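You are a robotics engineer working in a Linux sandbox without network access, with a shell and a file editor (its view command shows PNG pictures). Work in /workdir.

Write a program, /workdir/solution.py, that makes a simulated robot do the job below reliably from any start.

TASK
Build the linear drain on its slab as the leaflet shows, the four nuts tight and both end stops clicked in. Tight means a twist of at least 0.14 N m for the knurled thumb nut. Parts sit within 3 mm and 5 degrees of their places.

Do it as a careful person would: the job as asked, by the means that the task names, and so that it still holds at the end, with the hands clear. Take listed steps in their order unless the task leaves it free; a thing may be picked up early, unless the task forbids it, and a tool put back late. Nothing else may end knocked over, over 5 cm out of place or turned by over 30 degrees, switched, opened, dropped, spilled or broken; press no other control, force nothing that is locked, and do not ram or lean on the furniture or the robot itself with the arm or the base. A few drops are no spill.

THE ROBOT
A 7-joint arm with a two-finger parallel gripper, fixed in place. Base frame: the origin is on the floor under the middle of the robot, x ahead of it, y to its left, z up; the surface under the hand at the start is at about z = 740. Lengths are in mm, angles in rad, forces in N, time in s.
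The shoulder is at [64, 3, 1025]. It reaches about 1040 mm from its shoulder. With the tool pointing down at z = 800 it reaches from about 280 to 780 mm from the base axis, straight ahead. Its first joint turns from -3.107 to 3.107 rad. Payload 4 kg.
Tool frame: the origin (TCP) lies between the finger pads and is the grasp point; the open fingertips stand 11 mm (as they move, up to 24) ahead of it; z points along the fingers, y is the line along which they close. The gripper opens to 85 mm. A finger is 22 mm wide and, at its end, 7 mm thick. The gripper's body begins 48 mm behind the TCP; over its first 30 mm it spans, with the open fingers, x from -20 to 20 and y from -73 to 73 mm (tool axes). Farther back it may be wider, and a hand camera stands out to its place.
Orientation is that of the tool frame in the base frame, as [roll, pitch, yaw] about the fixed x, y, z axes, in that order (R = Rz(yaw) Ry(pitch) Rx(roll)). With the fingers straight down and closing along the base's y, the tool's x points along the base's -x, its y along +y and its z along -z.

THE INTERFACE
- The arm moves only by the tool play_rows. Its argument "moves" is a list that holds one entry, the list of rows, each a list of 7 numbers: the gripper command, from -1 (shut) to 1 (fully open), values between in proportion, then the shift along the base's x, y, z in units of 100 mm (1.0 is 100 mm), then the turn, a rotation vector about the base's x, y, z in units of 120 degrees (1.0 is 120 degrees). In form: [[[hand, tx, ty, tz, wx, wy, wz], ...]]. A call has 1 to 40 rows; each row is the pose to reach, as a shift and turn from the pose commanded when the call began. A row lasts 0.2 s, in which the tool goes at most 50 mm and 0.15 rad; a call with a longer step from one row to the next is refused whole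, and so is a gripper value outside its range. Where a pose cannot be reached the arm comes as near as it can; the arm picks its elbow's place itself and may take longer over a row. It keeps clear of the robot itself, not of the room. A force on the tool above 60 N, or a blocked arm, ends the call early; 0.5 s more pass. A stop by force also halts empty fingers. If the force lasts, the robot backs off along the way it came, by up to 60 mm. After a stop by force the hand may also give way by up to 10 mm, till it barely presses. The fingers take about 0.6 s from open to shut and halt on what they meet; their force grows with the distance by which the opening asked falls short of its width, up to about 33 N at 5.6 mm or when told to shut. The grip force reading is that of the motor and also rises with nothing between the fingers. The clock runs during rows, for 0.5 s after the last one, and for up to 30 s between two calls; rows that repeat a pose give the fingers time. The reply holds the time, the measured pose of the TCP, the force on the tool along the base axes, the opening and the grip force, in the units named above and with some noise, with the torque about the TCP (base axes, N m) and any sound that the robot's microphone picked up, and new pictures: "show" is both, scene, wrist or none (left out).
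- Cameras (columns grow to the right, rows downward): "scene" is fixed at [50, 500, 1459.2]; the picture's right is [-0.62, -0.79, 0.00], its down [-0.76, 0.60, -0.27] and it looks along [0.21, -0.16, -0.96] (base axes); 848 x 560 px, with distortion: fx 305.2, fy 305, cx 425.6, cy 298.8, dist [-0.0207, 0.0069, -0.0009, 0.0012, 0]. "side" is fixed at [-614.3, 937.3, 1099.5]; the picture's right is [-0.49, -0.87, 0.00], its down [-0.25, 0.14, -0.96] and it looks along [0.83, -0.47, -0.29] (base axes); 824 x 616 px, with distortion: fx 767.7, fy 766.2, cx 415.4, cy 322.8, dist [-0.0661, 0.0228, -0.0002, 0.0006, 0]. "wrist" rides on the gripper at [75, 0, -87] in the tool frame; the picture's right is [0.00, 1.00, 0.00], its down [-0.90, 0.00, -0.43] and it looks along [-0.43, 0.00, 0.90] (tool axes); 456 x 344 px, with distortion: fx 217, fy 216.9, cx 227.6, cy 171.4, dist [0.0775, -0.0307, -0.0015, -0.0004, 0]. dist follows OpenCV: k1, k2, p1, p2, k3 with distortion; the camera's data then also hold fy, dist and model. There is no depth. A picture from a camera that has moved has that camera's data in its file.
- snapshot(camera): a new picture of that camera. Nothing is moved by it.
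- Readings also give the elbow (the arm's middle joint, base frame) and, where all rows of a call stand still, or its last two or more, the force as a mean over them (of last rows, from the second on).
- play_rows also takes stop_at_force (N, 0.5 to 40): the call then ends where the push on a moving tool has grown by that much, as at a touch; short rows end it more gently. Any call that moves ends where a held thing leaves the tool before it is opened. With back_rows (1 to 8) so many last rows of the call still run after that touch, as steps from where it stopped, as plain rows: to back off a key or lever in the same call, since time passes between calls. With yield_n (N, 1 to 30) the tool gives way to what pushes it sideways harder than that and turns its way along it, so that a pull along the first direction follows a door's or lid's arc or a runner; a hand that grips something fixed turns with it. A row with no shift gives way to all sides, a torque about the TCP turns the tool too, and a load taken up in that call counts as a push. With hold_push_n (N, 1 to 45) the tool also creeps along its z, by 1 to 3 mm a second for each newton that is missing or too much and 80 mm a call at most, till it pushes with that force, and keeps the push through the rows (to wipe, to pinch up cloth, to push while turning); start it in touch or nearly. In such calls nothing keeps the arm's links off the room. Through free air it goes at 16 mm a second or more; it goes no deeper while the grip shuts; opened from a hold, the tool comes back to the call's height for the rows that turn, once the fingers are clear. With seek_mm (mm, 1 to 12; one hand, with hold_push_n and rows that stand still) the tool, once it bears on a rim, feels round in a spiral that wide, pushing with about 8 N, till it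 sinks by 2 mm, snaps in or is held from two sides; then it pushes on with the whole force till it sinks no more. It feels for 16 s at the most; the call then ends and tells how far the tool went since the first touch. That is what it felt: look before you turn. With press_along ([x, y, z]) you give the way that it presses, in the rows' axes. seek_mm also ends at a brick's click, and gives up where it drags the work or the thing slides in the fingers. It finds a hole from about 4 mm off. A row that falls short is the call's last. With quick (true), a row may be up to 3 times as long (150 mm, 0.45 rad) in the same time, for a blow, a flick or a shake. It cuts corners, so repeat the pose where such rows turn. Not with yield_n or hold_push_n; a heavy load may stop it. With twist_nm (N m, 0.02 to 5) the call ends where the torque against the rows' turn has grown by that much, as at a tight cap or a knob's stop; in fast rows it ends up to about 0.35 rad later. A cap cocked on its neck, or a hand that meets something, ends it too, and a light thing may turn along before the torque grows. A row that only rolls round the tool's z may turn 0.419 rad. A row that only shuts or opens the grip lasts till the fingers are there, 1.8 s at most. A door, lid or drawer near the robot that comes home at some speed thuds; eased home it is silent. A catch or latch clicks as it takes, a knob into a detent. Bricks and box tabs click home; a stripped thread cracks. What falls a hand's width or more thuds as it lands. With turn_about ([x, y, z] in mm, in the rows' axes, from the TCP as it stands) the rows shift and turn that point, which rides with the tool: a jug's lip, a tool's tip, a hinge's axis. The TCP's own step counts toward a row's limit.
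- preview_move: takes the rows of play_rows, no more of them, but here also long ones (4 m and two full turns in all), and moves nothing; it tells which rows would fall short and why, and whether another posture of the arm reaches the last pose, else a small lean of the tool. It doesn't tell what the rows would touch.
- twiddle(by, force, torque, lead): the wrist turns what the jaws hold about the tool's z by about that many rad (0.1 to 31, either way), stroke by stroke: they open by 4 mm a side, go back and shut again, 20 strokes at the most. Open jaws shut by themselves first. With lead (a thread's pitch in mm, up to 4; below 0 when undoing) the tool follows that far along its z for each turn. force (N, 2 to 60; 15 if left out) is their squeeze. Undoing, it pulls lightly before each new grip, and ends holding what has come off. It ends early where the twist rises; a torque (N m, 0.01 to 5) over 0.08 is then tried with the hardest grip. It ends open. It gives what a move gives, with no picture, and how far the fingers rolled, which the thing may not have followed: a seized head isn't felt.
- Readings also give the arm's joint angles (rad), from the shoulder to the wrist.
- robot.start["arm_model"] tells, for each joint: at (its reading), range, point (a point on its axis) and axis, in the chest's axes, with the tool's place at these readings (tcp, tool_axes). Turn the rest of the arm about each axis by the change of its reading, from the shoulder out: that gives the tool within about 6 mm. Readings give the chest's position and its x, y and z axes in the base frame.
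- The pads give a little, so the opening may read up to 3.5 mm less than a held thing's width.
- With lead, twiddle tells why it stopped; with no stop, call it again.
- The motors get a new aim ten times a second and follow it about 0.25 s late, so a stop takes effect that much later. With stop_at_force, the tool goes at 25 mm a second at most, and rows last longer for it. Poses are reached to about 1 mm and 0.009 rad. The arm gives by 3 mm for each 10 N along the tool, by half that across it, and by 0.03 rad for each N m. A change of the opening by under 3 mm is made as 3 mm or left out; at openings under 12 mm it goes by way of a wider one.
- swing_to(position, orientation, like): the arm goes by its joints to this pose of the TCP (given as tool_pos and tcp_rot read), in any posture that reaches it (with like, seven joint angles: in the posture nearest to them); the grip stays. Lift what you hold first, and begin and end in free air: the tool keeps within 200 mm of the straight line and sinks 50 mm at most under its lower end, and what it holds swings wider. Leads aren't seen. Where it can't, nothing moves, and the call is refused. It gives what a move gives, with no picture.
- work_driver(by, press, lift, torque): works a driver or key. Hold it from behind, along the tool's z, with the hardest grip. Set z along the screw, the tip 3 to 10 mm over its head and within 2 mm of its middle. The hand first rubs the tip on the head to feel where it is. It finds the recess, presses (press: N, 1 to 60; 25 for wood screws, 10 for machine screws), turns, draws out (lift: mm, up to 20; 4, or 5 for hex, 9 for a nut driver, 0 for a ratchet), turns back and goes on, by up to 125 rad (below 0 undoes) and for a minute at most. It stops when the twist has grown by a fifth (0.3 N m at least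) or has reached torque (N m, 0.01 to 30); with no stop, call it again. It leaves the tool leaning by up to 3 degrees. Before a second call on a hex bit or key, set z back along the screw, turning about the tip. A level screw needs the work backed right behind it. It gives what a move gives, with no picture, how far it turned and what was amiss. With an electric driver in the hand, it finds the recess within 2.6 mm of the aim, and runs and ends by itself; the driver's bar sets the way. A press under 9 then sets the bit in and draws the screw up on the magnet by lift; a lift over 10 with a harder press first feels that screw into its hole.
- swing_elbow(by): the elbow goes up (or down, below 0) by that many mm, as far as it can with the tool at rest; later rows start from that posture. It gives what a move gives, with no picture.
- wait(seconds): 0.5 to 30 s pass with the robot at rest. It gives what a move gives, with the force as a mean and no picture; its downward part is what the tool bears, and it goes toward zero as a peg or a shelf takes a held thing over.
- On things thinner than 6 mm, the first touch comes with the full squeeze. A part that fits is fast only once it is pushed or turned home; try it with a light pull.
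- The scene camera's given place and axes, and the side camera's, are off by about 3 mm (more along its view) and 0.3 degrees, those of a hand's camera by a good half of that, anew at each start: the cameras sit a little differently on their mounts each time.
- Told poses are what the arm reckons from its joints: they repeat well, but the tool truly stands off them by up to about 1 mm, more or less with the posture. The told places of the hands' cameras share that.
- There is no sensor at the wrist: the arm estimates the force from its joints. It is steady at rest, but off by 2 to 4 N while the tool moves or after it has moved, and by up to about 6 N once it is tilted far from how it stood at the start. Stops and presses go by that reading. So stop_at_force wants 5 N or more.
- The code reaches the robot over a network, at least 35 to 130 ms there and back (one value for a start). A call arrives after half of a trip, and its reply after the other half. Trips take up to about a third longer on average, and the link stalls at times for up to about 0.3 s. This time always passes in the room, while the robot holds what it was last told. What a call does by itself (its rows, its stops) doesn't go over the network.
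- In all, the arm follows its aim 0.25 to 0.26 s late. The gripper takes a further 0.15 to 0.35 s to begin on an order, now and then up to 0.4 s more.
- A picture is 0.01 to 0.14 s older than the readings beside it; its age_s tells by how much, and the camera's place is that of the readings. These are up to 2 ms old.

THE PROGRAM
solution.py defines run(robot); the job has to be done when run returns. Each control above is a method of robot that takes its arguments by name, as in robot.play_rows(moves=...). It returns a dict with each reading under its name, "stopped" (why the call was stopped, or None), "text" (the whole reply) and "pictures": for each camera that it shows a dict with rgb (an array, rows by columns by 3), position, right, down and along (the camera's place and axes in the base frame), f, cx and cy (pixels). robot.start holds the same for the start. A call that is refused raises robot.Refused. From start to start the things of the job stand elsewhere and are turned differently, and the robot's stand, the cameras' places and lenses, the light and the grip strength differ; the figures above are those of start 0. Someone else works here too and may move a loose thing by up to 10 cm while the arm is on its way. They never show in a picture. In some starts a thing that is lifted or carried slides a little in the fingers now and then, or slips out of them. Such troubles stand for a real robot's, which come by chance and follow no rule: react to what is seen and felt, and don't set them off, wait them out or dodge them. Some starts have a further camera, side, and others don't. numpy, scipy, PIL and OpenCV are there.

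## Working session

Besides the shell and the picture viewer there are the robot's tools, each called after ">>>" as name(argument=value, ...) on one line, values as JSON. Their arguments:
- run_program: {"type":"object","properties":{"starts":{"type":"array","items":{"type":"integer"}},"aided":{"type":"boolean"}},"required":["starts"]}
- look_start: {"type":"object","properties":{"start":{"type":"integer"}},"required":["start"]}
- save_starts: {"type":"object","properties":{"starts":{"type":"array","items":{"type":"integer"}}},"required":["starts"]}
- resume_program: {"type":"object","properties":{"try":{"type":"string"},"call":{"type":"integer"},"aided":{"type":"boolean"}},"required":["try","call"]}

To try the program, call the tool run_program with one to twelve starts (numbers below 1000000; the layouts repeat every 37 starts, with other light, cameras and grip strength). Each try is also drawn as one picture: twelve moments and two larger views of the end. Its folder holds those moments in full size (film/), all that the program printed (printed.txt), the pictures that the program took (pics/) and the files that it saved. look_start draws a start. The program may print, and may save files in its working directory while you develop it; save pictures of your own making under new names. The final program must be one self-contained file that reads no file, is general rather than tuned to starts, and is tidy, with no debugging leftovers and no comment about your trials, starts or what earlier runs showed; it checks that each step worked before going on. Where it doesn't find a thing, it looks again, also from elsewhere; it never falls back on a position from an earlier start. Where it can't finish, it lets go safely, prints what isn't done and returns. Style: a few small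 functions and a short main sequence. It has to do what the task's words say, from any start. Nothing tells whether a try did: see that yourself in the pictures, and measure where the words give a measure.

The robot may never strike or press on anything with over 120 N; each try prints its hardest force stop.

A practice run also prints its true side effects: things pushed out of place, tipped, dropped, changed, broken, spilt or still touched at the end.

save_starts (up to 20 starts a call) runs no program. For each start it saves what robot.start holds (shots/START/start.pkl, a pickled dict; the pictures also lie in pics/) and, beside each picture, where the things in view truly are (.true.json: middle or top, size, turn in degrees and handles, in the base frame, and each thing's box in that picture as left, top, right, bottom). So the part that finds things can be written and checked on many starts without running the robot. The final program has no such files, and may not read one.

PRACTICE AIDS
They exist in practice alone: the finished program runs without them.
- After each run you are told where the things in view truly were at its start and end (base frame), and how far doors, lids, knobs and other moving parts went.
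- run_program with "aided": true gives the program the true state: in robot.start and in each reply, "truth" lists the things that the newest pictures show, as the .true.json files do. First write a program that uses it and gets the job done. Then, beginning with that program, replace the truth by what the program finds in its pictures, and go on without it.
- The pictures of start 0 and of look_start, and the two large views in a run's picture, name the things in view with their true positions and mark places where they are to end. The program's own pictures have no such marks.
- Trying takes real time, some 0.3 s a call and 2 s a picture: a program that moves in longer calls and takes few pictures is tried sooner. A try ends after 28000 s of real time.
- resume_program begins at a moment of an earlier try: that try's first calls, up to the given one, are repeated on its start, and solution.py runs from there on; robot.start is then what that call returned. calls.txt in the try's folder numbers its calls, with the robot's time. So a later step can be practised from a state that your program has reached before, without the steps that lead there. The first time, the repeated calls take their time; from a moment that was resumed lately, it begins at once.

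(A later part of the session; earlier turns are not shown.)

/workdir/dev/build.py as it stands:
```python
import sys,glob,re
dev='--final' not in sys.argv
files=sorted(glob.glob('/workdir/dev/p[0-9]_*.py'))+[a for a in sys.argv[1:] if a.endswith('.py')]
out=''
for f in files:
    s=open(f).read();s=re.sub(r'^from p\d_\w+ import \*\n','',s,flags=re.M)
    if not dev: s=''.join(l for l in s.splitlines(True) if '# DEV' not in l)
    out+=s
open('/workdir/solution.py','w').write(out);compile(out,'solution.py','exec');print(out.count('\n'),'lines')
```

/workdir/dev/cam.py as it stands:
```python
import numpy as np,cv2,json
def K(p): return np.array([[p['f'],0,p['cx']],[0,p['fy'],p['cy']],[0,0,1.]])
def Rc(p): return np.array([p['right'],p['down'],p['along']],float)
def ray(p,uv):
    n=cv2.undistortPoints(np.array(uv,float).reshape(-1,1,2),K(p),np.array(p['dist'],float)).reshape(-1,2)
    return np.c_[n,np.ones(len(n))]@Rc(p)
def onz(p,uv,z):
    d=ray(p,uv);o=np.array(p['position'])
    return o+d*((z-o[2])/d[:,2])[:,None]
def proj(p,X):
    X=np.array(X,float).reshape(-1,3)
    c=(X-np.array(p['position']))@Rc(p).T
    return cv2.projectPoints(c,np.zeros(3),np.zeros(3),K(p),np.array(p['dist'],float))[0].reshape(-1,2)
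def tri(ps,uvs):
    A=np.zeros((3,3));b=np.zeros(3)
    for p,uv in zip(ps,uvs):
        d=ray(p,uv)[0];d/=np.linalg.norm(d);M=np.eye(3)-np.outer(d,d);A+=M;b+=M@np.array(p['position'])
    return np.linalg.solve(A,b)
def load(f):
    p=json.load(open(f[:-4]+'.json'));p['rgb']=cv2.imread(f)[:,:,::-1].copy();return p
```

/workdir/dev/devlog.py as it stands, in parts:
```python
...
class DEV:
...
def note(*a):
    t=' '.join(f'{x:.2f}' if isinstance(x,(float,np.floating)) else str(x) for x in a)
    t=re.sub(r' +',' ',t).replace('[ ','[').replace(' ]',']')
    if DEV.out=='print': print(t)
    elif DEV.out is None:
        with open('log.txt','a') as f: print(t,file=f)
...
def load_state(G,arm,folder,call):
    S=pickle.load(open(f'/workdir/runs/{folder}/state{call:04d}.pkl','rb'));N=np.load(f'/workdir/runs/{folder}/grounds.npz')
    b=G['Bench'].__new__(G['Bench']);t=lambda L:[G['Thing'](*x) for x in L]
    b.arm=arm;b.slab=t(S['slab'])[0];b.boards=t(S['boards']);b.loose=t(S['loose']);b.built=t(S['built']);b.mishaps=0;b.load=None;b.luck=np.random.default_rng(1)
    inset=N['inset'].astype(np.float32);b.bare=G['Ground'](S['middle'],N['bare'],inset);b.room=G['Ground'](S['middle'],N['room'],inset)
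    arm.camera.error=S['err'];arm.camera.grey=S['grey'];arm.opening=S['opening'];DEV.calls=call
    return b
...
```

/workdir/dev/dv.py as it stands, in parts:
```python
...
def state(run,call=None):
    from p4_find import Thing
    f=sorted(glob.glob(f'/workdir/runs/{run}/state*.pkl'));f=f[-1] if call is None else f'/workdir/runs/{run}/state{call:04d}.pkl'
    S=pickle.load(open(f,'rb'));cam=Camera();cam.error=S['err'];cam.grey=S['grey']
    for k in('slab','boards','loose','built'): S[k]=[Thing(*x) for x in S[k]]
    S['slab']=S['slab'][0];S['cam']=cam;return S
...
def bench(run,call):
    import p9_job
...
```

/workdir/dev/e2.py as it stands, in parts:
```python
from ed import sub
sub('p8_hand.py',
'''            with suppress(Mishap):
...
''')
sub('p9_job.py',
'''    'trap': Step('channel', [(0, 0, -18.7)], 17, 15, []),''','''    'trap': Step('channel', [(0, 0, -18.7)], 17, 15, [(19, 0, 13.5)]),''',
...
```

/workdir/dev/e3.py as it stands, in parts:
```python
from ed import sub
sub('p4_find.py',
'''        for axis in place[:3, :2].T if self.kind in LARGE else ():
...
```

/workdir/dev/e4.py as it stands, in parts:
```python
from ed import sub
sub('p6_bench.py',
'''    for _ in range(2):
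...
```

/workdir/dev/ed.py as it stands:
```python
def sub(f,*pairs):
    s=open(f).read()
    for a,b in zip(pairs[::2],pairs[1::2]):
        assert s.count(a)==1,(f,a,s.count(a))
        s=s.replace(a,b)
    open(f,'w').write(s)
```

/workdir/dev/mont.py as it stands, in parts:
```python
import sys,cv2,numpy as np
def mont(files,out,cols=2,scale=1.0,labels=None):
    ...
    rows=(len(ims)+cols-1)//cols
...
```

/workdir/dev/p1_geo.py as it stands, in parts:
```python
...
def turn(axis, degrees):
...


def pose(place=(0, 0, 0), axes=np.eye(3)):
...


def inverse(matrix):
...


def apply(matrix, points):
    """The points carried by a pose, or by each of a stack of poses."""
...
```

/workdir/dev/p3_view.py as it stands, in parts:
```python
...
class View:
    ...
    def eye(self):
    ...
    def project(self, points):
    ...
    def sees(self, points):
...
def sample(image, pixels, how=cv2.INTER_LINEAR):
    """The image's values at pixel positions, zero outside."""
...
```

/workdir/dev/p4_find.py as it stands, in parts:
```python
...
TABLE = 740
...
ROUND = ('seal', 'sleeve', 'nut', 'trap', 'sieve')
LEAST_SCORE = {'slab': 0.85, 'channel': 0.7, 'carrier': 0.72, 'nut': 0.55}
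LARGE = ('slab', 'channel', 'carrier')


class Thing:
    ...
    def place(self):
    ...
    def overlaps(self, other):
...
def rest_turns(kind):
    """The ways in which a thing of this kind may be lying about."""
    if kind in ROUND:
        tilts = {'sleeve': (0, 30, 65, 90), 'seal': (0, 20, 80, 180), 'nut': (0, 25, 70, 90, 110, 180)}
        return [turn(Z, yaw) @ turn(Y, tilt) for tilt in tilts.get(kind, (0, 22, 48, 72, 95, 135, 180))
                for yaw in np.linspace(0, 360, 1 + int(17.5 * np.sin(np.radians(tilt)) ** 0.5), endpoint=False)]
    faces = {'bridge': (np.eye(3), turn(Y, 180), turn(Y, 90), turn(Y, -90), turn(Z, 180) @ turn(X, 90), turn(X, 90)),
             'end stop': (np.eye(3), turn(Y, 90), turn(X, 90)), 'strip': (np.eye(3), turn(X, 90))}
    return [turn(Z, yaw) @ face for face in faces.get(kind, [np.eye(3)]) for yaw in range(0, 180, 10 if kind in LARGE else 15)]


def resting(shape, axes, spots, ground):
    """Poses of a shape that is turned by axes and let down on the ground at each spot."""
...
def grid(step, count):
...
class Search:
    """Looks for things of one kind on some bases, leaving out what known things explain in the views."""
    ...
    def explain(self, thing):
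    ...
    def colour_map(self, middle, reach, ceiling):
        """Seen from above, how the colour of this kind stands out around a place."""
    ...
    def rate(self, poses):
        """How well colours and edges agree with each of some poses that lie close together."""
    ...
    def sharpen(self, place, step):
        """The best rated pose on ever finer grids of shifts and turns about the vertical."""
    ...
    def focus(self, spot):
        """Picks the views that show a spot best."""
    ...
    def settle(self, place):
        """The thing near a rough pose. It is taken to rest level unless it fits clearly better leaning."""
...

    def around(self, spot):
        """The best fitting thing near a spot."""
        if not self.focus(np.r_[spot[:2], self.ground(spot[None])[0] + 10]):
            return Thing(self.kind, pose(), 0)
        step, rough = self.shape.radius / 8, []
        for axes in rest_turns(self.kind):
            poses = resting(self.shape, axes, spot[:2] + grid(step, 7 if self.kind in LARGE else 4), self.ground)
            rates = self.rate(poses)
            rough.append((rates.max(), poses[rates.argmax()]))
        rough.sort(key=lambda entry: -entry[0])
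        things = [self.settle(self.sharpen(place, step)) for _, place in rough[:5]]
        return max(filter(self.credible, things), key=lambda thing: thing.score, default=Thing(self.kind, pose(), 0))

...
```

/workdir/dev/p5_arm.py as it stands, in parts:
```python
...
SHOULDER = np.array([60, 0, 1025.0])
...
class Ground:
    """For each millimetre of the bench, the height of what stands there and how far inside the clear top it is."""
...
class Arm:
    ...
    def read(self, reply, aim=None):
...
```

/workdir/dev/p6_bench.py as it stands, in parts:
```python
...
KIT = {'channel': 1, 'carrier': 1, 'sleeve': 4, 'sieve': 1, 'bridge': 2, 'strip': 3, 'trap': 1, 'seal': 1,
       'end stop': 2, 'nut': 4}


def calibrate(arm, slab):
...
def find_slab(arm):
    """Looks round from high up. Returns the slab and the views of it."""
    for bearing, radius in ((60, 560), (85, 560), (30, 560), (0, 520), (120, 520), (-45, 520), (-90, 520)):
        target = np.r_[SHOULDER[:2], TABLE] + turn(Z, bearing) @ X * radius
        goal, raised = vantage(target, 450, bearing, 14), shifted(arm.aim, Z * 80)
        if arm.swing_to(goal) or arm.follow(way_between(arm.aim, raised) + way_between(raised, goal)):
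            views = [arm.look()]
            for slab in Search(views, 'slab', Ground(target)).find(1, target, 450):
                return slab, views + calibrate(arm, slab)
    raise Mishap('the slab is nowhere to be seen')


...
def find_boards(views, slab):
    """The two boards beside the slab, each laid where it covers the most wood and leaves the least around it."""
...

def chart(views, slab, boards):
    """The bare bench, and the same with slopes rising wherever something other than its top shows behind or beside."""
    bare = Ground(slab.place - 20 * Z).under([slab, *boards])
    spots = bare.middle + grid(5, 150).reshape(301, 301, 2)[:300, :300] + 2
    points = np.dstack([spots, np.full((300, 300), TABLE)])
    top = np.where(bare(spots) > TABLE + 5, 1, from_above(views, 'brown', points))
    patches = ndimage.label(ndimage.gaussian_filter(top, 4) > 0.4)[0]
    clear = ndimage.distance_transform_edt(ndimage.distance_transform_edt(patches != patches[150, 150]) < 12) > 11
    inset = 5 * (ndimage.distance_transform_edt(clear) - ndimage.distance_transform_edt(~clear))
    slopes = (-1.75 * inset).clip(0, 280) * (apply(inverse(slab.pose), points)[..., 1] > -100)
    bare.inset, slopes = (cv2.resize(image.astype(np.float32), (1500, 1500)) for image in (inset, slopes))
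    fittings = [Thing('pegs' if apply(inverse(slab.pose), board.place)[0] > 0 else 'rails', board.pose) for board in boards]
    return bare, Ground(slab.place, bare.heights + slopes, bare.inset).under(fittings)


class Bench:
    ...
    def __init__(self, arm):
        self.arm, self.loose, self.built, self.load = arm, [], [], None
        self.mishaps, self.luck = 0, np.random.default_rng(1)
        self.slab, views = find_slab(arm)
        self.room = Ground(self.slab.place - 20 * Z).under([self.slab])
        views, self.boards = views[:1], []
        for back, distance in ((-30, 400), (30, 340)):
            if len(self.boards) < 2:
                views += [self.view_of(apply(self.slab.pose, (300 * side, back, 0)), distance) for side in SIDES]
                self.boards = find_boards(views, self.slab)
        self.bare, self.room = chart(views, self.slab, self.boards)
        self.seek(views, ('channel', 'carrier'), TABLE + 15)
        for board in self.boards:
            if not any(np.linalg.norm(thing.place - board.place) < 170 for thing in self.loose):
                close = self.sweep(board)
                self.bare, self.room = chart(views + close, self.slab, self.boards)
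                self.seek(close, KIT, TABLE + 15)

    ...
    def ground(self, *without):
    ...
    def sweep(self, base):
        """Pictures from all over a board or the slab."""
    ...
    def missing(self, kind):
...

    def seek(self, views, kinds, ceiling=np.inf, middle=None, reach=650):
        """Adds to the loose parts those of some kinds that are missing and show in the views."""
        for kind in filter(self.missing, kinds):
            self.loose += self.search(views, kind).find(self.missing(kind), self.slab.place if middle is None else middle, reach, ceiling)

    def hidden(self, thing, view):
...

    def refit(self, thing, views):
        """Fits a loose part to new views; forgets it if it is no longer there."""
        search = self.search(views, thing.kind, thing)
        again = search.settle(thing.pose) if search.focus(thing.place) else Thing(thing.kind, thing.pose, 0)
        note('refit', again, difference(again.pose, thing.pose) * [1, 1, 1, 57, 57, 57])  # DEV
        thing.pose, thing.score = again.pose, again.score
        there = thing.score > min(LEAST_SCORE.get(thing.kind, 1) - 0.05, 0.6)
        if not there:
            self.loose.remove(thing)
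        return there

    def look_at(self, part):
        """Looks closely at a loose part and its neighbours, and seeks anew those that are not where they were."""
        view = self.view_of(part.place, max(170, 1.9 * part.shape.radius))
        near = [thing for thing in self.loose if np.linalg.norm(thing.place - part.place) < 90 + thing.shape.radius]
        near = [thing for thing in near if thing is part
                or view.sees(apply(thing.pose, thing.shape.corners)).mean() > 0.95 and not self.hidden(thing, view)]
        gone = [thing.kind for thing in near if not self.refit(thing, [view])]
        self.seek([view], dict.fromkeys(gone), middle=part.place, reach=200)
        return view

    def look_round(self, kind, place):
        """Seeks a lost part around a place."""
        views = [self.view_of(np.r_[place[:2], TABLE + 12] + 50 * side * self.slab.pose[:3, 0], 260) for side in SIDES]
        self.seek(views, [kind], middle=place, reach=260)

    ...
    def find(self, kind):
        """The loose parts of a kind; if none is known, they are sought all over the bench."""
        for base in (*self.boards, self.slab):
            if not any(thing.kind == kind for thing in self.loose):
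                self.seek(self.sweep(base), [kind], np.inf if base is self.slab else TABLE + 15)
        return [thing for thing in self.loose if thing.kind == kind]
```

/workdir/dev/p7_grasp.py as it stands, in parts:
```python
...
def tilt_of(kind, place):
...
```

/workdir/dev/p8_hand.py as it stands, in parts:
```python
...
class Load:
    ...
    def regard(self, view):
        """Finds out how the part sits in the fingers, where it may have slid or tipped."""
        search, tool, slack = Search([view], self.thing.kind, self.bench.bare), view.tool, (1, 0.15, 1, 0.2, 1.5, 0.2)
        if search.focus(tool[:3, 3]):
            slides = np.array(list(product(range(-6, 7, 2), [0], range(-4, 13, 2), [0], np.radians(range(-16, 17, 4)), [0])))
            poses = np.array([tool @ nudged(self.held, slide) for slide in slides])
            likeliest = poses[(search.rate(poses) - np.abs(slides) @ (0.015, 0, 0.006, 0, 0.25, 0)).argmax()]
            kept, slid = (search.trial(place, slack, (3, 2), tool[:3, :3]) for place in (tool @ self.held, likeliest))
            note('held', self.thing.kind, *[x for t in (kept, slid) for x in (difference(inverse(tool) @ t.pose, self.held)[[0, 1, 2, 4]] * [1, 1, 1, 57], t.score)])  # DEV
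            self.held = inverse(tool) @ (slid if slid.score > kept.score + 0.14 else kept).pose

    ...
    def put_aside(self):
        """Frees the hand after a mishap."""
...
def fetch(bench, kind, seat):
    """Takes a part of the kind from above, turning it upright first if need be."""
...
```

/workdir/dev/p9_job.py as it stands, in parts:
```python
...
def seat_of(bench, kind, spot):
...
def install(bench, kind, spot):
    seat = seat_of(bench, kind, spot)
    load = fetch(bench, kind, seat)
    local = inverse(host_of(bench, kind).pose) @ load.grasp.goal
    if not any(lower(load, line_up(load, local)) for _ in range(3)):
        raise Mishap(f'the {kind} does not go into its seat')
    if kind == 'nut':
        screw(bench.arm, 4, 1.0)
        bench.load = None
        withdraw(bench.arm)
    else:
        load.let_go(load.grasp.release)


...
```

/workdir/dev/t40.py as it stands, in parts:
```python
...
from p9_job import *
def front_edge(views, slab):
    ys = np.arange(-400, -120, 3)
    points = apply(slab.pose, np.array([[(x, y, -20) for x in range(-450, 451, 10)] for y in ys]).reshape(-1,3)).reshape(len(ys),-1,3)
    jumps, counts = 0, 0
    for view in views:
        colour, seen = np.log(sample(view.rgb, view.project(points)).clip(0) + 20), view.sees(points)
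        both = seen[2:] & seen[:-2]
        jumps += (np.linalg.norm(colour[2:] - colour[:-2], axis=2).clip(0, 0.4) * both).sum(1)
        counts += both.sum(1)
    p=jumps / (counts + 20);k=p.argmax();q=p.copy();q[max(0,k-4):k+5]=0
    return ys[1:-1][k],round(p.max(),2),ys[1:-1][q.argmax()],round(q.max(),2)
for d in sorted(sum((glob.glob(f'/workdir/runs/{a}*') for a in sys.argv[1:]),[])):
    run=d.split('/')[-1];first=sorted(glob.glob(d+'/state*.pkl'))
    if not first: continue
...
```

View /workdir/dev/m1.png

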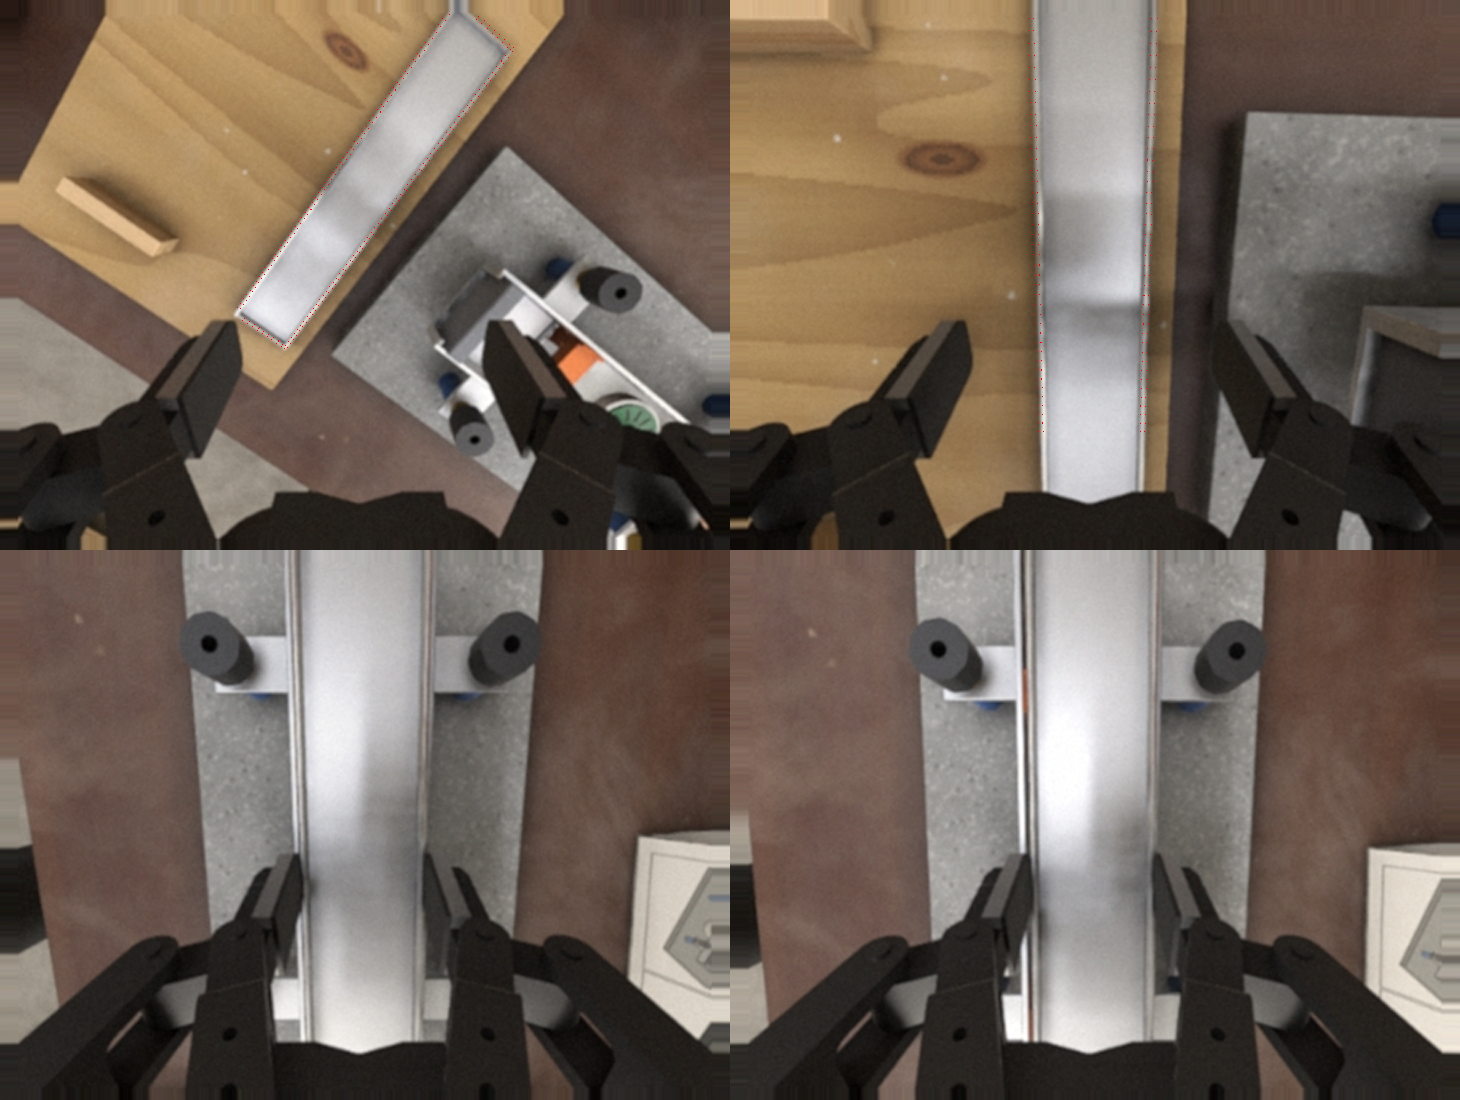

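```bash
cd /workdir/dev; for d in /workdir/runs/02*; do echo -n "${d##*start}: "; awk '/^building <carrier/{f=1} f&&/^held carrier/{printf "H%s %s %s %s %s|%s ", $3,$4,$5,$6,$7,$NF} f&&/^lowered/{printf "L%s ", $4} f&&/^sought/{printf "S%s ",$4} f&&/^inspected carrier/{printf "I%s %s %s ",$3,$4,$NF} f&&/^pressed/{printf "P%s ",$2} f&&/^STATE/{exit}' $d/log.txt | cut -c1-200; echo; done | grep -v "^$" | tr -d '[]'; echo; for d in /workdir/runs/02*; do echo -n "${d##*start}: "; awk '/^building <channel/{f=1} f&&/^held channel/{printf "H%s %s %s %s %s|%s ", $3,$4,$5,$6,$7,$NF} f&&/^lowered/{printf "L%s ", $4} f&&/^sought/{printf "S%s ",$4} f&&/^pushed/{printf "U%s ",$4} f&&/^STATE/{exit}' $d/log.txt | cut -c1-200; echo; done | grep -v "^$" | tr -d '[]'
```

```text
75: H-0. -0.14 2.29 0.18 0.76|0.71 L-0.66 I-0.95 0.03 0.88 P-0.49 P-0.43 
76: H0.02 -0.02 2.06 0.67 0.81|0.80 L-1.16 I0.6 -1.42 0.98 P0.08 P0.05 
77: H-0. -0. 2.23 0.25 0.78|0.78 L-1.42 I0.55 -0.62 0.96 P0.16 P-0.19 
78: H0.01 -0.03 1.07 1.55 0.69|0.82 L2.55 I-0.1 0.3 1.00 P0.40 P0.45 
79: H0.05 -0.17 2.52 0.91 0.81|0.80 L-1.14 I-1.17 -0.52 0.96 P0.35 P1.01 
80: 
81: H0.02 0.1 1.39 -0.03 0.75|0.75 L1.75 I2.76 -1.86 0.86 P5.98 H0.07 0.51 0.33 -2.04 0.74|0.61 L1.31 I-0.24 1.14 0.99 P-0.32 P-0.17 
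82: H0.01 -0.25 1.53 -0.15 0.68|0.65 L-0.41 I-0.39 -0.15 0.89 P0.65 P0.99 
83: H-0.01 -0.09 0.69 -0.63 0.72|0.78 L-0.68 I-0.45 -0.29 0.99 P0.24 P0.43 
84: H0.03 -0.34 0.47 0.87 0.69|0.69 L0.42 I0.41 0.05 0.99 P-0.13 P-0.08 
85: H0.13 -0.1 -0.42 -0.02 0.86|0.85 L1.32 I-0.54 -0.71 1.00 P-0.20 P-0.61 
86: 
87: I-1.65 2.06 0.40 I-2.71 0.46 0.59 P-4.11 I-2.03 2.2 0.39 I-2.68 0.53 0.59 P-4.01 I-2.02 2.15 0.41 I-3.01 0.46 0.60 P-3.91 I-1.83 2.17 0.40 I-2.99 0.49 0.59 P-4.11 
88: H-0.02 -0.07 -2.63 0.04 0.79|0.82 L2.15 I1.67 -0.81 1.00 P-0.87 P-0.35 
89: H0. -0.25 -1.99 -0.5 0.71|0.58 L2.1 I0.99 -0.23 0.95 P0.24 P0.16 
90: H0.05 -0.1 2.83 0.83 0.87|0.87 L-1.15 I-0.55 -1.42 1.01 P0.43 P0.72 
91: H-0.3 -0.04 0.99 -1.34 0.80|0.80 L0.59 I0.99 -0.45 0.95 P0.18 P0.67 
92: H0.02 -0.01 2.68 0.67 0.83|0.86 L-1.19 I-0.07 -0.86 0.98 P0.54 P0.50 
93: H-0.03 -0.18 -2.24 0.1 0.77|0.85 L1.38 I1.47 -0.23 0.98 P0.20 P0.29 
94: 
95: H0.02 -0.22 0.18 1.06 0.77|0.77 L0.45 I0.07 0.57 0.98 P0.70 P0.62 
96: H0. -0. 1.81 0.15 0.81|0.81 L-1.24 I1.43 0.04 0.99 P0.43 P0.30 
97: H-0.02 0.07 0.54 -0.9 0.81|0.87 L-0.1 I-0.18 -0.97 1.01 P-0.23 P-0.18 
98: H-0.06 -0.05 1.5 -2.63 0.55|0.66 L6.12 S2.12 I0.28 -0.38 0.78 P1.30 P1.12 
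100: H0.05 -0.15 2.43 0.69 0.88|0.88 L-1.29 I0.21 -1.31 0.98 P0.11 P0.15 
101: H-0.04 -0.11 -2.23 0.4 0.65|0.64 L3.23 I0.98 -0.11 0.89 P-0.14 P0.09 
102: H0.04 -0.16 2.24 0.33 0.80|0.83 L-1.21 I-0.01 -0.51 0.97 P0.18 P0.23 
103: 
104: I1.17 -5.48 0.46 I1.16 -4.02 0.43 H-0. -0.19 0.62 -1.28 0.81|0.80 L-0.39 I0.24 0.13 0.99 P0.15 P0.02 
105: H-0.38 0.31 2.65 1.29 0.80|0.77 L-0.66 I-0.05 -0.13 0.97 P0.20 P0.44 
106: H0.03 -0.19 1.42 0.69 0.74|0.74 L-0.42 I-0.71 0.31 0.86 P0.51 P0.25 
107: H0.01 -0.13 0.6 0.71 0.77|0.72 L0.23 I0.05 0.17 1.00 P0.45 P0.20 
108: H0.08 0.16 -0.37 -2.05 0.64|0.71 L6.25 S6.75 H1.2 -0.45 -3.47 -1.51 0.80|0.68 L9.44 S5.64 H0.67 -0.15 -1.9 -0.2 0.82|0.59 L11.93 S11.83 H-0.08 -0.02 0.29 1.92 0.62|0.65 H0.74 0. -2.86 1
109: H0.03 -0.22 0.76 1.28 0.73|0.79 L-0.32 I0.84 -0.71 0.95 P0.95 P0.80 
110: 
99: I3.09 -1.48 0.32 I-4.5 0.71 0.56 H0.03 -0.22 -0.03 0.42 0.72|0.81 L0.65 I1.4 -0.2 0.96 P0.26 P0.44 

75: H1.06 -0.65 -0.53 0.43 0.85|0.85 L0.59 U0.49 
76: H-0.2 -0.47 -1.45 -0.22 0.86|0.86 L16.77 S0.87 U0.87 
77: H-0.97 -0.47 -0.65 -0.01 0.84|0.84 L16.21 S0.31 U0.21 
78: H0.73 -0.05 -0.58 0.31 0.79|0.79 L1.03 U0.93 
79: H0.96 -0.55 -0.25 -0.15 0.86|0.86 L0.47 U0.37 
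80: 
81: H-1.43 0.81 -0.24 0.4 0.77|0.77 L1. U0.9 
82: H0.83 -0.83 0.08 -0.27 0.82|0.82 L0.48 U0.38 
83: H1.56 -0.64 -0.31 -0.8 0.85|0.83 L16.18 S1.58 U1.48 
84: H1.03 -0.34 -0.28 -0.93 0.78|0.78 L1.47 U1.37 
85: H0.43 -0.42 -0.74 -0.92 0.85|0.85 L18.42 S2.92 U2.72 
86: 
87: H-1.44 0.18 -2.93 -0.83 0.87|0.87 L16.16 S0.36 U0.26 
88: H-1.52 0.92 -0.68 -0.04 0.81|0.67 L16.58 S0.88 U0.88 
89: H-1.35 0.68 -0.75 0.62 0.75|0.75 L1.33 U1.23 
90: H0.18 -0.45 -0.92 0.03 0.78|0.78 L1.56 U1.26 
91: H-0.33 -0.38 2.11 -0.67 0.83|0.84 L1.67 U1.47 
92: H0.42 0.02 -0.47 0.04 0.83|0.83 L1.08 U0.78 
93: H-1.37 0.69 -0.74 0.31 0.77|0.63 L1.56 U1.26 
94: H-1.4 0.74 -1.05 -0.05 0.80|0.67 L0.44 U0.44 
95: H0.89 -0.57 -0.5 0.04 0.80|0.80 L1.07 U1.07 
96: H0.75 0.3 -0.92 -0.11 0.82|0.82 L0.95 U0.85 
97: H0.86 -0.52 -0.31 -0.71 0.80|0.80 L1.14 U1.34 
98: H0.36 -0.57 -0.06 0.14 0.86|0.86 L0.31 U0.31 
100: H-0.63 -0.51 -1.02 -0.19 0.84|0.84 L15.78 S-0.02 U-0.12 
101: H-1.74 0.78 -1.55 0.01 0.83|0.83 L-0.03 U-0.13 
102: H-0.29 -0.5 -0.67 0.27 0.84|0.84 L0.73 U1.03 
103: H-1.41 0.51 1.92 0.7 0.74|0.74 L1.27 U1.17 
104: H-0.43 -0.63 -0.68 -0.19 0.84|0.84 L1.23 U1.03 
105: H1.21 0.18 0.12 0.1 0.82|0.82 L0.55 U0.15 
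106: H0.72 0.18 -0.41 -0.09 0.85|0.85 L0.3 U0.3 
107: H1.78 0.03 -0.49 -0.93 0.85|0.85 L1.68 U1.38 
108: H-0.96 0.79 -1.08 0.11 0.84|0.84 L0.47 U0.37 
109: H-0.87 -0.24 -0.61 0.04 0.83|0.83 L15.73 S-1.17 U-1.37 
110: H-1.91 0.75 -0.94 0.35 0.79|0.73 L16.56 S0.96 U0.86 
99: H-1.24 0.03 -0.48 -0.4 0.86|0.86 L0.73 U0.63 
```

```bash
cd /workdir/dev; cp -r /workdir/dev /tmp/dev_022 2>/dev/null; cat > e5.py <<'E'
from ed import sub
s=open('p4_find.py').read()
a=s.index('    def around(self, spot):')
s=s[:a]+'''    def likeliest(self, turns, spot):
        """The best fitting thing that lies near a spot, turned about in one of some ways."""
        step, rough = self.shape.radius / 8, []
        for axes in turns:
            poses = resting(self.shape, axes, spot[:2] + grid(step, 7 if self.kind in LARGE else 4), self.ground)
            rates = self.rate(poses)
            rough.append((rates.max(), poses[rates.argmax()]))
        rough.sort(key=lambda entry: -entry[0])
        things = [self.settle(self.sharpen(place, step)) for _, place in rough[:5]]
        return max(filter(self.credible, things), key=lambda thing: thing.score, default=Thing(self.kind, pose(), 0))

    def around(self, spot):
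        """The best fitting thing near a spot. If it fits only fairly, it may be leaning on something."""
        if not self.focus(np.r_[spot[:2], self.ground(spot[None])[0] + 10]):
            return Thing(self.kind, pose(), 0)
        thing = self.likeliest(rest_turns(self.kind), spot)
        if self.kind in LARGE + ROUND or not 0.5 < thing.score < 0.88:
            return thing
        leans = [turn(turn(Z, yaw) @ X, tilt) @ turn(Z, spin) @ thing.pose[:3, :3]
                 for yaw, tilt, spin in product(range(0, 360, 45), (16, 32), (-12, 0, 12))]
        leaning = self.likeliest(leans, thing.place)
        return leaning if leaning.score > max(thing.score + 0.08, 0.75) else thing

    def credible(self, thing):
        """A thing has to be on the bench and mostly in the pictures, and a lying nut has to show its brass stem."""
        shown = np.any([view.sees(apply(thing.pose, self.shape.points)) for view, _ in self.near], 0).mean()
        stem = apply(thing.pose, np.c_[grid(4, 1), np.full(9, -9)])
        seen = sum(sample(layers, view.project(stem)).sum(0) for view, layers in self.near)
        brass = thing.kind != 'nut' or thing.pose[2, 2] > 0.8 or seen[1] > 0.15 * seen[2] + 0.5
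        return brass and shown > 0.7 and self.ground(thing.place, self.ground.inset) > -10

    def find(self, count, middle, reach, least=SURE, refuted=(), ceiling=np.inf):
        """Up to count things within reach of a place, sought where their colour stands out most."""
        def trust(thing):
            return thing.score - 0.08 * sum(other.kind == thing.kind and other.overlaps(thing) for other in refuted)

        found, doubtful, tried = [], [], []
        while len(found) < count and len(tried) < 8 + count:
            spots, strength = self.colour_map(middle, reach, ceiling)
            for spot in tried:
                apart = np.linalg.norm(spots - spot, axis=1) / self.shape.radius
                strength *= np.select([apart < 0.7, apart < 2.2], [0, 0.7], 1)
            if strength.max(initial=0) < 0.04:
                break
            thing = self.around(spots[strength.argmax()])
            note('found', self.kind, spots[strength.argmax()], round(strength.max(), 2), thing)  # DEV
            if trust(thing) > max(least, SURE) + 0.06:
                found.append(thing)
                self.explain(thing)
            else:
                tried.append(spots[strength.argmax()])
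                doubtful.append(thing)
        for thing in sorted(doubtful, key=trust, reverse=True):
            if len(found) < count and thing.score > least and not any(thing.overlaps(other) for other in found):
                found.append(thing)
        return found
'''
open('p4_find.py','w').write(s)
sub('p4_find.py',
"LEAST_SCORE = {'slab': 0.85, 'channel': 0.7, 'carrier': 0.72, 'nut': 0.55}\n","",
"LARGE = ('slab', 'channel', 'carrier')\n","LARGE = ('slab', 'channel', 'carrier')\nSURE = 0.74\n")
sub('p6_bench.py',
'''       'end stop': 2, 'nut': 4}
''','''       'end stop': 2, 'nut': 4}
LEAST_SCORE = {kind: 0.55 if kind == 'nut' else 0.64 for kind in KIT}
''',
".find(1, target, 450):",".find(1, target, 450, 0.85):",
'''def chart(views, slab, boards):''','''def front_edge(views, slab):
    """Where along the slab's y the bench ends toward the robot: there the colour changes most."""
    lines, jumps, counts = np.arange(-400, -120, 3), 0, 0
    points = apply(slab.pose, [[(x, y, -20) for x in range(-450, 451, 10)] for y in lines])
    for view in views:
        colour, seen = np.log(sample(view.rgb, view.project(points)).clip(0) + 20), view.sees(points)
        both = seen[2:] & seen[:-2]
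        jumps += (np.linalg.norm(colour[2:] - colour[:-2], axis=2).clip(0, 0.4) * both).sum(1)
        counts += both.sum(1)
    return lines[1 + (jumps / (counts + 20)).argmax()]


def chart(views, slab, boards):''',
'''    inset = 5 * (ndimage.distance_transform_edt(clear) - ndimage.distance_transform_edt(~clear))
    slopes = (-1.75 * inset).clip(0, 280) * (apply(inverse(slab.pose), points)[..., 1] > -100)
''','''    behind = apply(inverse(slab.pose), points)[..., 1] - front_edge(views, slab)
    inset = np.minimum(behind, 5 * (ndimage.distance_transform_edt(clear) - ndimage.distance_transform_edt(~clear)))
    slopes = (-1.75 * inset).clip(0, 280) * (behind > 120)
''',
"self.arm, self.loose, self.built, self.load = arm, [], [], None","self.arm, self.loose, self.built, self.refuted, self.load = arm, [], [], [], None",
'''    def seek(self, views, kinds, ceiling=np.inf, middle=None, reach=650):
        """Adds to the loose parts those of some kinds that are missing and show in the views."""
        for kind in filter(self.missing, kinds):
            self.loose += self.search(views, kind).find(self.missing(kind), self.slab.place if middle is None else middle, reach, ceiling)
''','''    def seek(self, views, kinds, ceiling=np.inf):
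        """Adds to the loose parts those of some kinds that are missing and show anywhere in the views."""
        for kind in filter(self.missing, kinds):
            search = self.search(views, kind)
            self.loose += search.find(self.missing(kind), self.slab.place, 650, LEAST_SCORE[kind], self.refuted, ceiling)

    def seek_near(self, views, kind, place):
        """Adds the missing parts of a kind that show beyond doubt near a place."""
        self.loose += self.search(views, kind).find(self.missing(kind), place, 240, SURE, self.refuted)
''',
'''    def refit(self, thing, views):
        """Fits a loose part to new views; forgets it if it is no longer there."""
''','''    def refit(self, thing, views, anew=False):
        """Fits a loose part to new views, if need be anew in every posture; forgets it if it is not there."""
''',
'''        note('refit', again,''','''        if anew and 0.4 < again.score < 0.85 and thing.kind not in LARGE:
            other = search.around(thing.place)
            note('anew', again, other)  # DEV
            again = other if other.score > again.score + 0.08 and other.overlaps(again) else again
        note('refit', again,''',
'''        thing.pose, thing.score = again.pose, again.score
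        there = thing.score > min(LEAST_SCORE.get(thing.kind, 1) - 0.05, 0.6)
        if not there:
            self.loose.remove(thing)
        return there
''','''        thing.pose, thing.score = again.pose, again.score
        if thing.score < LEAST_SCORE[thing.kind] - 0.05:
            self.loose.remove(thing)
            self.refuted.append(thing)
        return thing in self.loose
''',
'''        gone = [thing.kind for thing in near if not self.refit(thing, [view])]
        self.seek([view], dict.fromkeys(gone), middle=part.place, reach=200)
''','''        for kind in [thing.kind for thing in near if not self.refit(thing, [view], thing is part)]:
            self.seek_near([view], kind, part.place)
''',
"self.seek(views, [kind], middle=place, reach=260)","self.seek_near(views, kind, place)",
'''        for base in (*self.boards, self.slab):
            if not any(thing.kind == kind for thing in self.loose):
                self.seek(self.sweep(base), [kind], np.inf if base is self.slab else TABLE + 15)
''','''        views = []
        for bases, ceiling in ((self.boards, TABLE + 15), ([self.slab], np.inf)):
            if not any(thing.kind == kind for thing in self.loose):
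                views += [view for base in bases for view in self.sweep(base)]
                self.seek(views, [kind], ceiling)
''')
sub('p8_hand.py',
'''        """Finds out how the part sits in the fingers, where it may have slid or tipped."""
''','''        """Finds out how the part sits in the fingers, where it may have slid. Too little of the carrier shows."""
''',
"        if search.focus(tool[:3, 3]):","        if self.thing.kind != 'carrier' and search.focus(tool[:3, 3]):")
sub('p9_job.py',
'''    seat = seat_of(bench, kind, spot)
    load = fetch(bench, kind, seat)
''','''    """Fetches a part and sets it into its seat. After repeated mishaps it is first laid down on a level place."""
    seat = seat_of(bench, kind, spot)
    if bench.mishaps % 3 == 2:
        fetch(bench, kind, seat).put_aside()
    load = fetch(bench, kind, seat)
''')
sub('devlog.py',"b.mishaps=0;","b.mishaps=0;b.refuted=[];")
E
python3 e5.py; cat > t44.py <<'E'
from dv import *
from p9_job import *
b,V=bench('022_start110',486)
for c,p in ((511,pose((274.8,334.5,754.4),turn(Z,162.1))),(533,pose((205.6,573.4,809.9),turn(Z,-45.5))),(577,pose((204.6,574.4,809.9),turn(Z,-43.5)))):
    b.loose=[t for t in b.loose if t.kind!='bridge']+[Thing('bridge',p)];t0=time.time()
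    b.refit(b.loose[-1],[V[c]],True);print(time.time()-t0)
b.loose=[t for t in b.loose if t.kind!='bridge'];b.seek_near([V[505],V[507]],'bridge',np.array([205,573,809.]));print(b.loose)
run='022_start108';b,V=bench(run,31);cs=sorted(V);vs=[V[c] for c in (cs[0],cs[7],cs[8])]
b.loose=[];b.bare,b.room=chart(vs,b.slab,b.boards);b.seek(vs,('channel','carrier'),TABLE+15);print(b.loose)
E
python3 t44.py;  python3 t23.py 022_start103
```

```text
anew <bridge [274.8 334.5 754.4] z[-0. -0. 1.] x162.1 s0.78> <bridge [278. 336.8 759.2] z[-0.34 -0.21 0.92] x155.8 s0.86>
refit <bridge [278. 336.8 759.2] z[-0.34 -0.21 0.92] x155.8 s0.86> [3.17 2.34 4.8 12.72 -19.36 -3.88]
1.0029911994934082
anew <bridge [205.6 573.4 809.9] z[0. 0. 1.] x-45.5 s0.79> <bridge [207.2 575.5 822.8] z[-0.38 -0.4 0.83] x135.5 s0.99>
refit <bridge [207.2 575.5 822.8] z[-0.38 -0.4 0.83] x135.5 s0.99> [1.56 2.07 12.95 35.95 36.68 -170.69]
1.1332542896270752
anew <bridge [204.7 574.5 809.9] z[-0. 0. 1.] x-43.4 s0.75> <bridge [208.2 575.7 809.1] z[0.05 -0. -1.] x-47.6 s0.78>
refit <bridge [204.7 574.5 809.9] z[-0. 0. 1.] x-43.4 s0.75> [0.08 0.1 -0. -0. -0. 0.07]
1.1352941989898682
found bridge [278.5 345.5 756.63] 0.21 <bridge [0. 0. 0.] z[0. 0. 1.] x0.0 s0.00>
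found bridge [285.5 359.5 776.98] 0.06 <bridge [0. 0. 0.] z[0. 0. 1.] x0.0 s0.00>
[<carrier [ 78.2 687.1 757.7] z[ 0. -0.  1.] x44.8 s0.94>, <strip [507.6 428.7 758.7] z[-0.  0.  1.] x45.0 s1.02>, <strip [560.5 375.6 758.7] z[0. 0. 1.] x45.0 s1.05>, <strip [613.5 322.3 758.7] z[ 0. -0.  1.] x45.0 s1.10>]
found channel [100.25 871.95 768.98] 0.28 <channel [52.3 809. 779.2] z[0. -0. 1.] x46.8 s0.97>
found carrier [493.05 301.55 760.6] 0.46 <carrier [376.4 427.7 765.] z[0. 0. 1.] x47.3 s0.29>
found carrier [74.45 660.35 761.48] 0.44 <carrier [139.8 725.6 757.3] z[0. -0. 1.] x46.7 s0.73>
found carrier [442.45 683.35 748.66] 0.40 <carrier [372.9 574.2 765.] z[-0. -0. 1.] x135.1 s0.43>
found carrier [171.05 761.55 761.48] 0.28 <carrier [139.8 725.7 757.3] z[0. -0. 1.] x46.7 s0.73>
found carrier [723.05 425.75 748.66] 0.12 <carrier [0. 0. 0.] z[0. 0. 1.] x0.0 s0.00>
found carrier [506.85 609.75 748.66] 0.12 <carrier [392. 551.5 765.] z[-0. 0. 1.] x142.9 s0.26>
found carrier [382.65 315.35 760.6] 0.07 <carrier [373.3 429.9 765.] z[0. 0. 1.] x45.3 s0.35>
found carrier [483.85 181.95 760.6] 0.04 <carrier [0. 0. 0.] z[0. 0. 1.] x0.0 s0.00>
found carrier [644.85 490.15 748.66] 0.04 <carrier [0. 0. 0.] z[0. 0. 1.] x0.0 s0.00>
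[<channel [ 52.3 809.  779.2] z[ 0. -0.  1.] x46.8 s0.97>, <carrier [139.8 725.7 757.3] z[ 0. -0.  1.] x46.7 s0.73>]
103 34s missing {} low [] false {}
```

```bash
cd /workdir/dev; cat > e6.py <<'E'
from ed import sub
sub('p4_find.py',
'''    faces = {'bridge': (np.eye(3), turn(Y, 180), turn(Y, 90), turn(Y, -90), turn(Z, 180) @ turn(X, 90), turn(X, 90)),
''','''    faces = {'bridge': [turn(X, tilt) for tilt in (0, 28, -28, 90, -90, 180)] + [turn(Y, 90), turn(Y, -90)],
''')
E
python3 e6.py; python3 t44.py | head -9; cat > t45.py <<'E'
# replay the first look of each step with the 'anew' refit; list changes of posture
from dv import *
from p9_job import *
import p6_bench,p4_find
for d in sorted(sum((glob.glob(f'/workdir/runs/{a}*') for a in sys.argv[1:]),[])):
    run=d.split('/')[-1];L=open(d+'/log.txt').read().split('\n');n=0;ch=0
    for i,l in enumerate(L):
        if not l.startswith('STATE'): continue
        call=int(l.split()[1])
        nxt=[x for x in L[i+1:i+14] if x.startswith(('building','turning'))]
        if not nxt: continue
        kind=re.search(r'<([a-z ]+) \[',nxt[0]).group(1);place=np.array(re.search(r'\[([^\]]*)\]',nxt[0]).group(1).split(),float)
        if float(re.search(r' s([\d.]+)>',nxt[0]).group(1))>=0.85 or kind in LARGE: continue
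        b,V=bench(run,call);DEV.out='none';c=min(c for c in V if c>call)
        t=[t for t in b.loose if t.kind==kind and np.linalg.norm(t.place-place)<10]
        if not t: continue
        log=[];p6_bench.note=lambda *a:log.append(a);b.refit(t[0],[V[c]],True);n+=1
        for a in log:
            if a[0]=='anew' and a[2].score>a[1].score+0.04: print(run[9:],c,a[1],a[2],flush=True)
    print(run[9:],n,end=';',flush=True)
E
(python3 t45.py 022 020_start7 > o1.txt 2>&1 & python3 t45.py 021 020_start8 > o2.txt 2>&1; wait); cat o1.txt; echo; cat o2.txt
```

```text
anew <bridge [274.8 334.5 754.4] z[-0. -0. 1.] x162.1 s0.78> <bridge [278.1 337.5 764.6] z[-0.34 -0.35 0.87] x155.6 s0.93>
refit <bridge [278.1 337.5 764.6] z[-0.34 -0.35 0.87] x155.6 s0.93> [3.28 2.96 10.21 21.46 -19.54 -3.83]
0.5719475746154785
anew <bridge [205.6 573.4 809.9] z[0. 0. 1.] x-45.5 s0.79> <bridge [207.2 575.5 822.8] z[-0.38 -0.4 0.83] x135.5 s0.99>
refit <bridge [207.2 575.5 822.8] z[-0.38 -0.4 0.83] x135.5 s0.99> [1.56 2.07 12.92 35.93 36.68 -170.68]
0.596198320388794
anew <bridge [204.7 574.5 809.9] z[-0. 0. 1.] x-43.4 s0.75> <bridge [207.3 576. 822.4] z[-0.35 -0.35 0.87] x133.7 s0.91>
refit <bridge [207.3 576. 822.4] z[-0.35 -0.35 0.87] x133.7 s0.91> [2.73 1.64 12.51 -31.53 -32.3 170.39]
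0.6657202243804932
75 8;76 2;77 1;78 2;79 2;100 1;101 10;102 3;103 0;104 0;105 2;106 166 <nut [375.4 169.2 766.8] z[-0. -0.  1.] x85.2 s0.79> <nut [372.5 167.7 766.2] z[0.21 0.11 0.97] x3.0 s0.85>
106 8;107 1;108 5;109 4;110 2;99 0;
80 0;81 2;82 3;83 0;84 2;85 0;86 0;87 0;88 1;89 2;90 0;91 3;92 3;93 2;94 0;95 2;96 1;97 2;98 266 <nut [563.7  68.8 754.3] z[ 0.97  0.04 -0.25] x173.6 s0.51> <nut [563.6  67.1 754.1] z[ 0.96 -0.03 -0.27] x174.3 s0.57>
98 9;
```

```bash
cd /workdir/dev; cat > t23.py <<'E'
# offline: survey again from the saved pictures
from dv import *
from p9_job import *
import sys,p4_find,p6_bench
for d in sorted(sum((glob.glob(f'/workdir/runs/{a}*') for a in sys.argv[1:]),[])):
    run=d.split('/')[-1];first=sorted(glob.glob(d+'/state*.pkl'))
    if not first: continue
    b,V=bench(run,int(first[0][-8:-4]));cs=[c for c in V if c<=int(first[0][-8:-4])];t0=time.time();old=b.loose
    log=[];p4_find.note=p6_bench.note=lambda *a:log.append(a)
    tg=np.r_[SHOULDER[:2], TABLE] + turn(Z, 60) @ X * 560
    slab=len(Search([V[cs[0]]],'slab',Ground(tg)).find(1,tg,450,.85))
    vs=[V[c] for c in cs[:1]+cs[7:9]];b.boards=find_boards(vs,b.slab);b.bare,b.room=chart(vs,b.slab,b.boards);b.loose=[];log.clear();b.seek(vs,('channel','carrier'),TABLE+15)
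    b.bare,b.room=chart([V[c] for c in cs[:1]+cs[7:]],b.slab,b.boards)
    b.seek([V[c] for c in cs[-6:]],KIT,TABLE+15)
    false={}
    for a in log:
        if a[4].score>.6 and not any(np.linalg.norm(a[4].place-t.place)<12 and t.kind==a[1] for t in b.loose): false.setdefault(a[1],[]).append(a[4].score)
    new=[f'{t.kind} {t.score:.2f}' for t in b.loose if not any(o.kind==t.kind and np.linalg.norm(o.place-t.place)<5 for o in old)]
    print(run[9:],'' if slab else 'NOSLAB',*[f'MISSING {k}' for k in KIT if b.missing(k)],*[f'low {t.kind} {t.score:.2f} {tilt_of(t.kind,t.pose):.0f}' for t in b.loose if t.score<.74],*[f'false {k} {max(v):.2f}' for k,v in false.items()],*['new '+n for n in new],end=' | ',flush=True)
E
(timeout 560 python3 t23.py 022 020_start7 > o1.txt 2>&1 & timeout 560 python3 t23.py 021 020_start8 > o2.txt 2>&1; wait); cat o1.txt; echo; cat o2.txt
```

```text
75  | 76  | 77  | 78  | 79  low bridge 0.73 90 false end stop 0.68 false nut 0.63 | 100  | 101  low nut 0.72 90 low nut 0.69 90 false end stop 0.66 | 102  low nut 0.67 90 | 103  new end stop 0.94 | 
80  | 81  | 82  | 83  | 84  | 85  | 86  | 87  | 88  low nut 0.70 90 | 89  | 90  | 91  | 
```

```bash
cd /workdir/dev; python3 build.py; python3 -m pyflakes ../solution.py 2>/dev/null | grep -v "may be undefined" | head; (timeout 560 python3 t23.py 022_start10[4-9] 022_start110 022_start99 > o1.txt 2>&1 & timeout 560 python3 t23.py 021_start9[2-8] > o2.txt 2>&1; wait); cat o1.txt; echo; cat o2.txt
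```

```text
1549 lines
104  low sleeve 0.73 0 low end stop 0.69 0 low nut 0.73 0 low nut 0.71 0 low nut 0.69 0 low nut 0.68 0 | 105  | 106  low nut 0.66 90 false end stop 0.77 | 107  | 108  low carrier 0.73 0 low nut 0.74 90 new carrier 0.73 | 109  false end stop 0.72 | 110  | 99  | 
92  low bridge 0.70 90 low nut 0.68 90 | 93  | 94  new sleeve 0.90 new nut 0.92 new nut 0.88 | 95  new seal 0.98 | 96  | 97  | 98  low nut 0.64 108 | 
```

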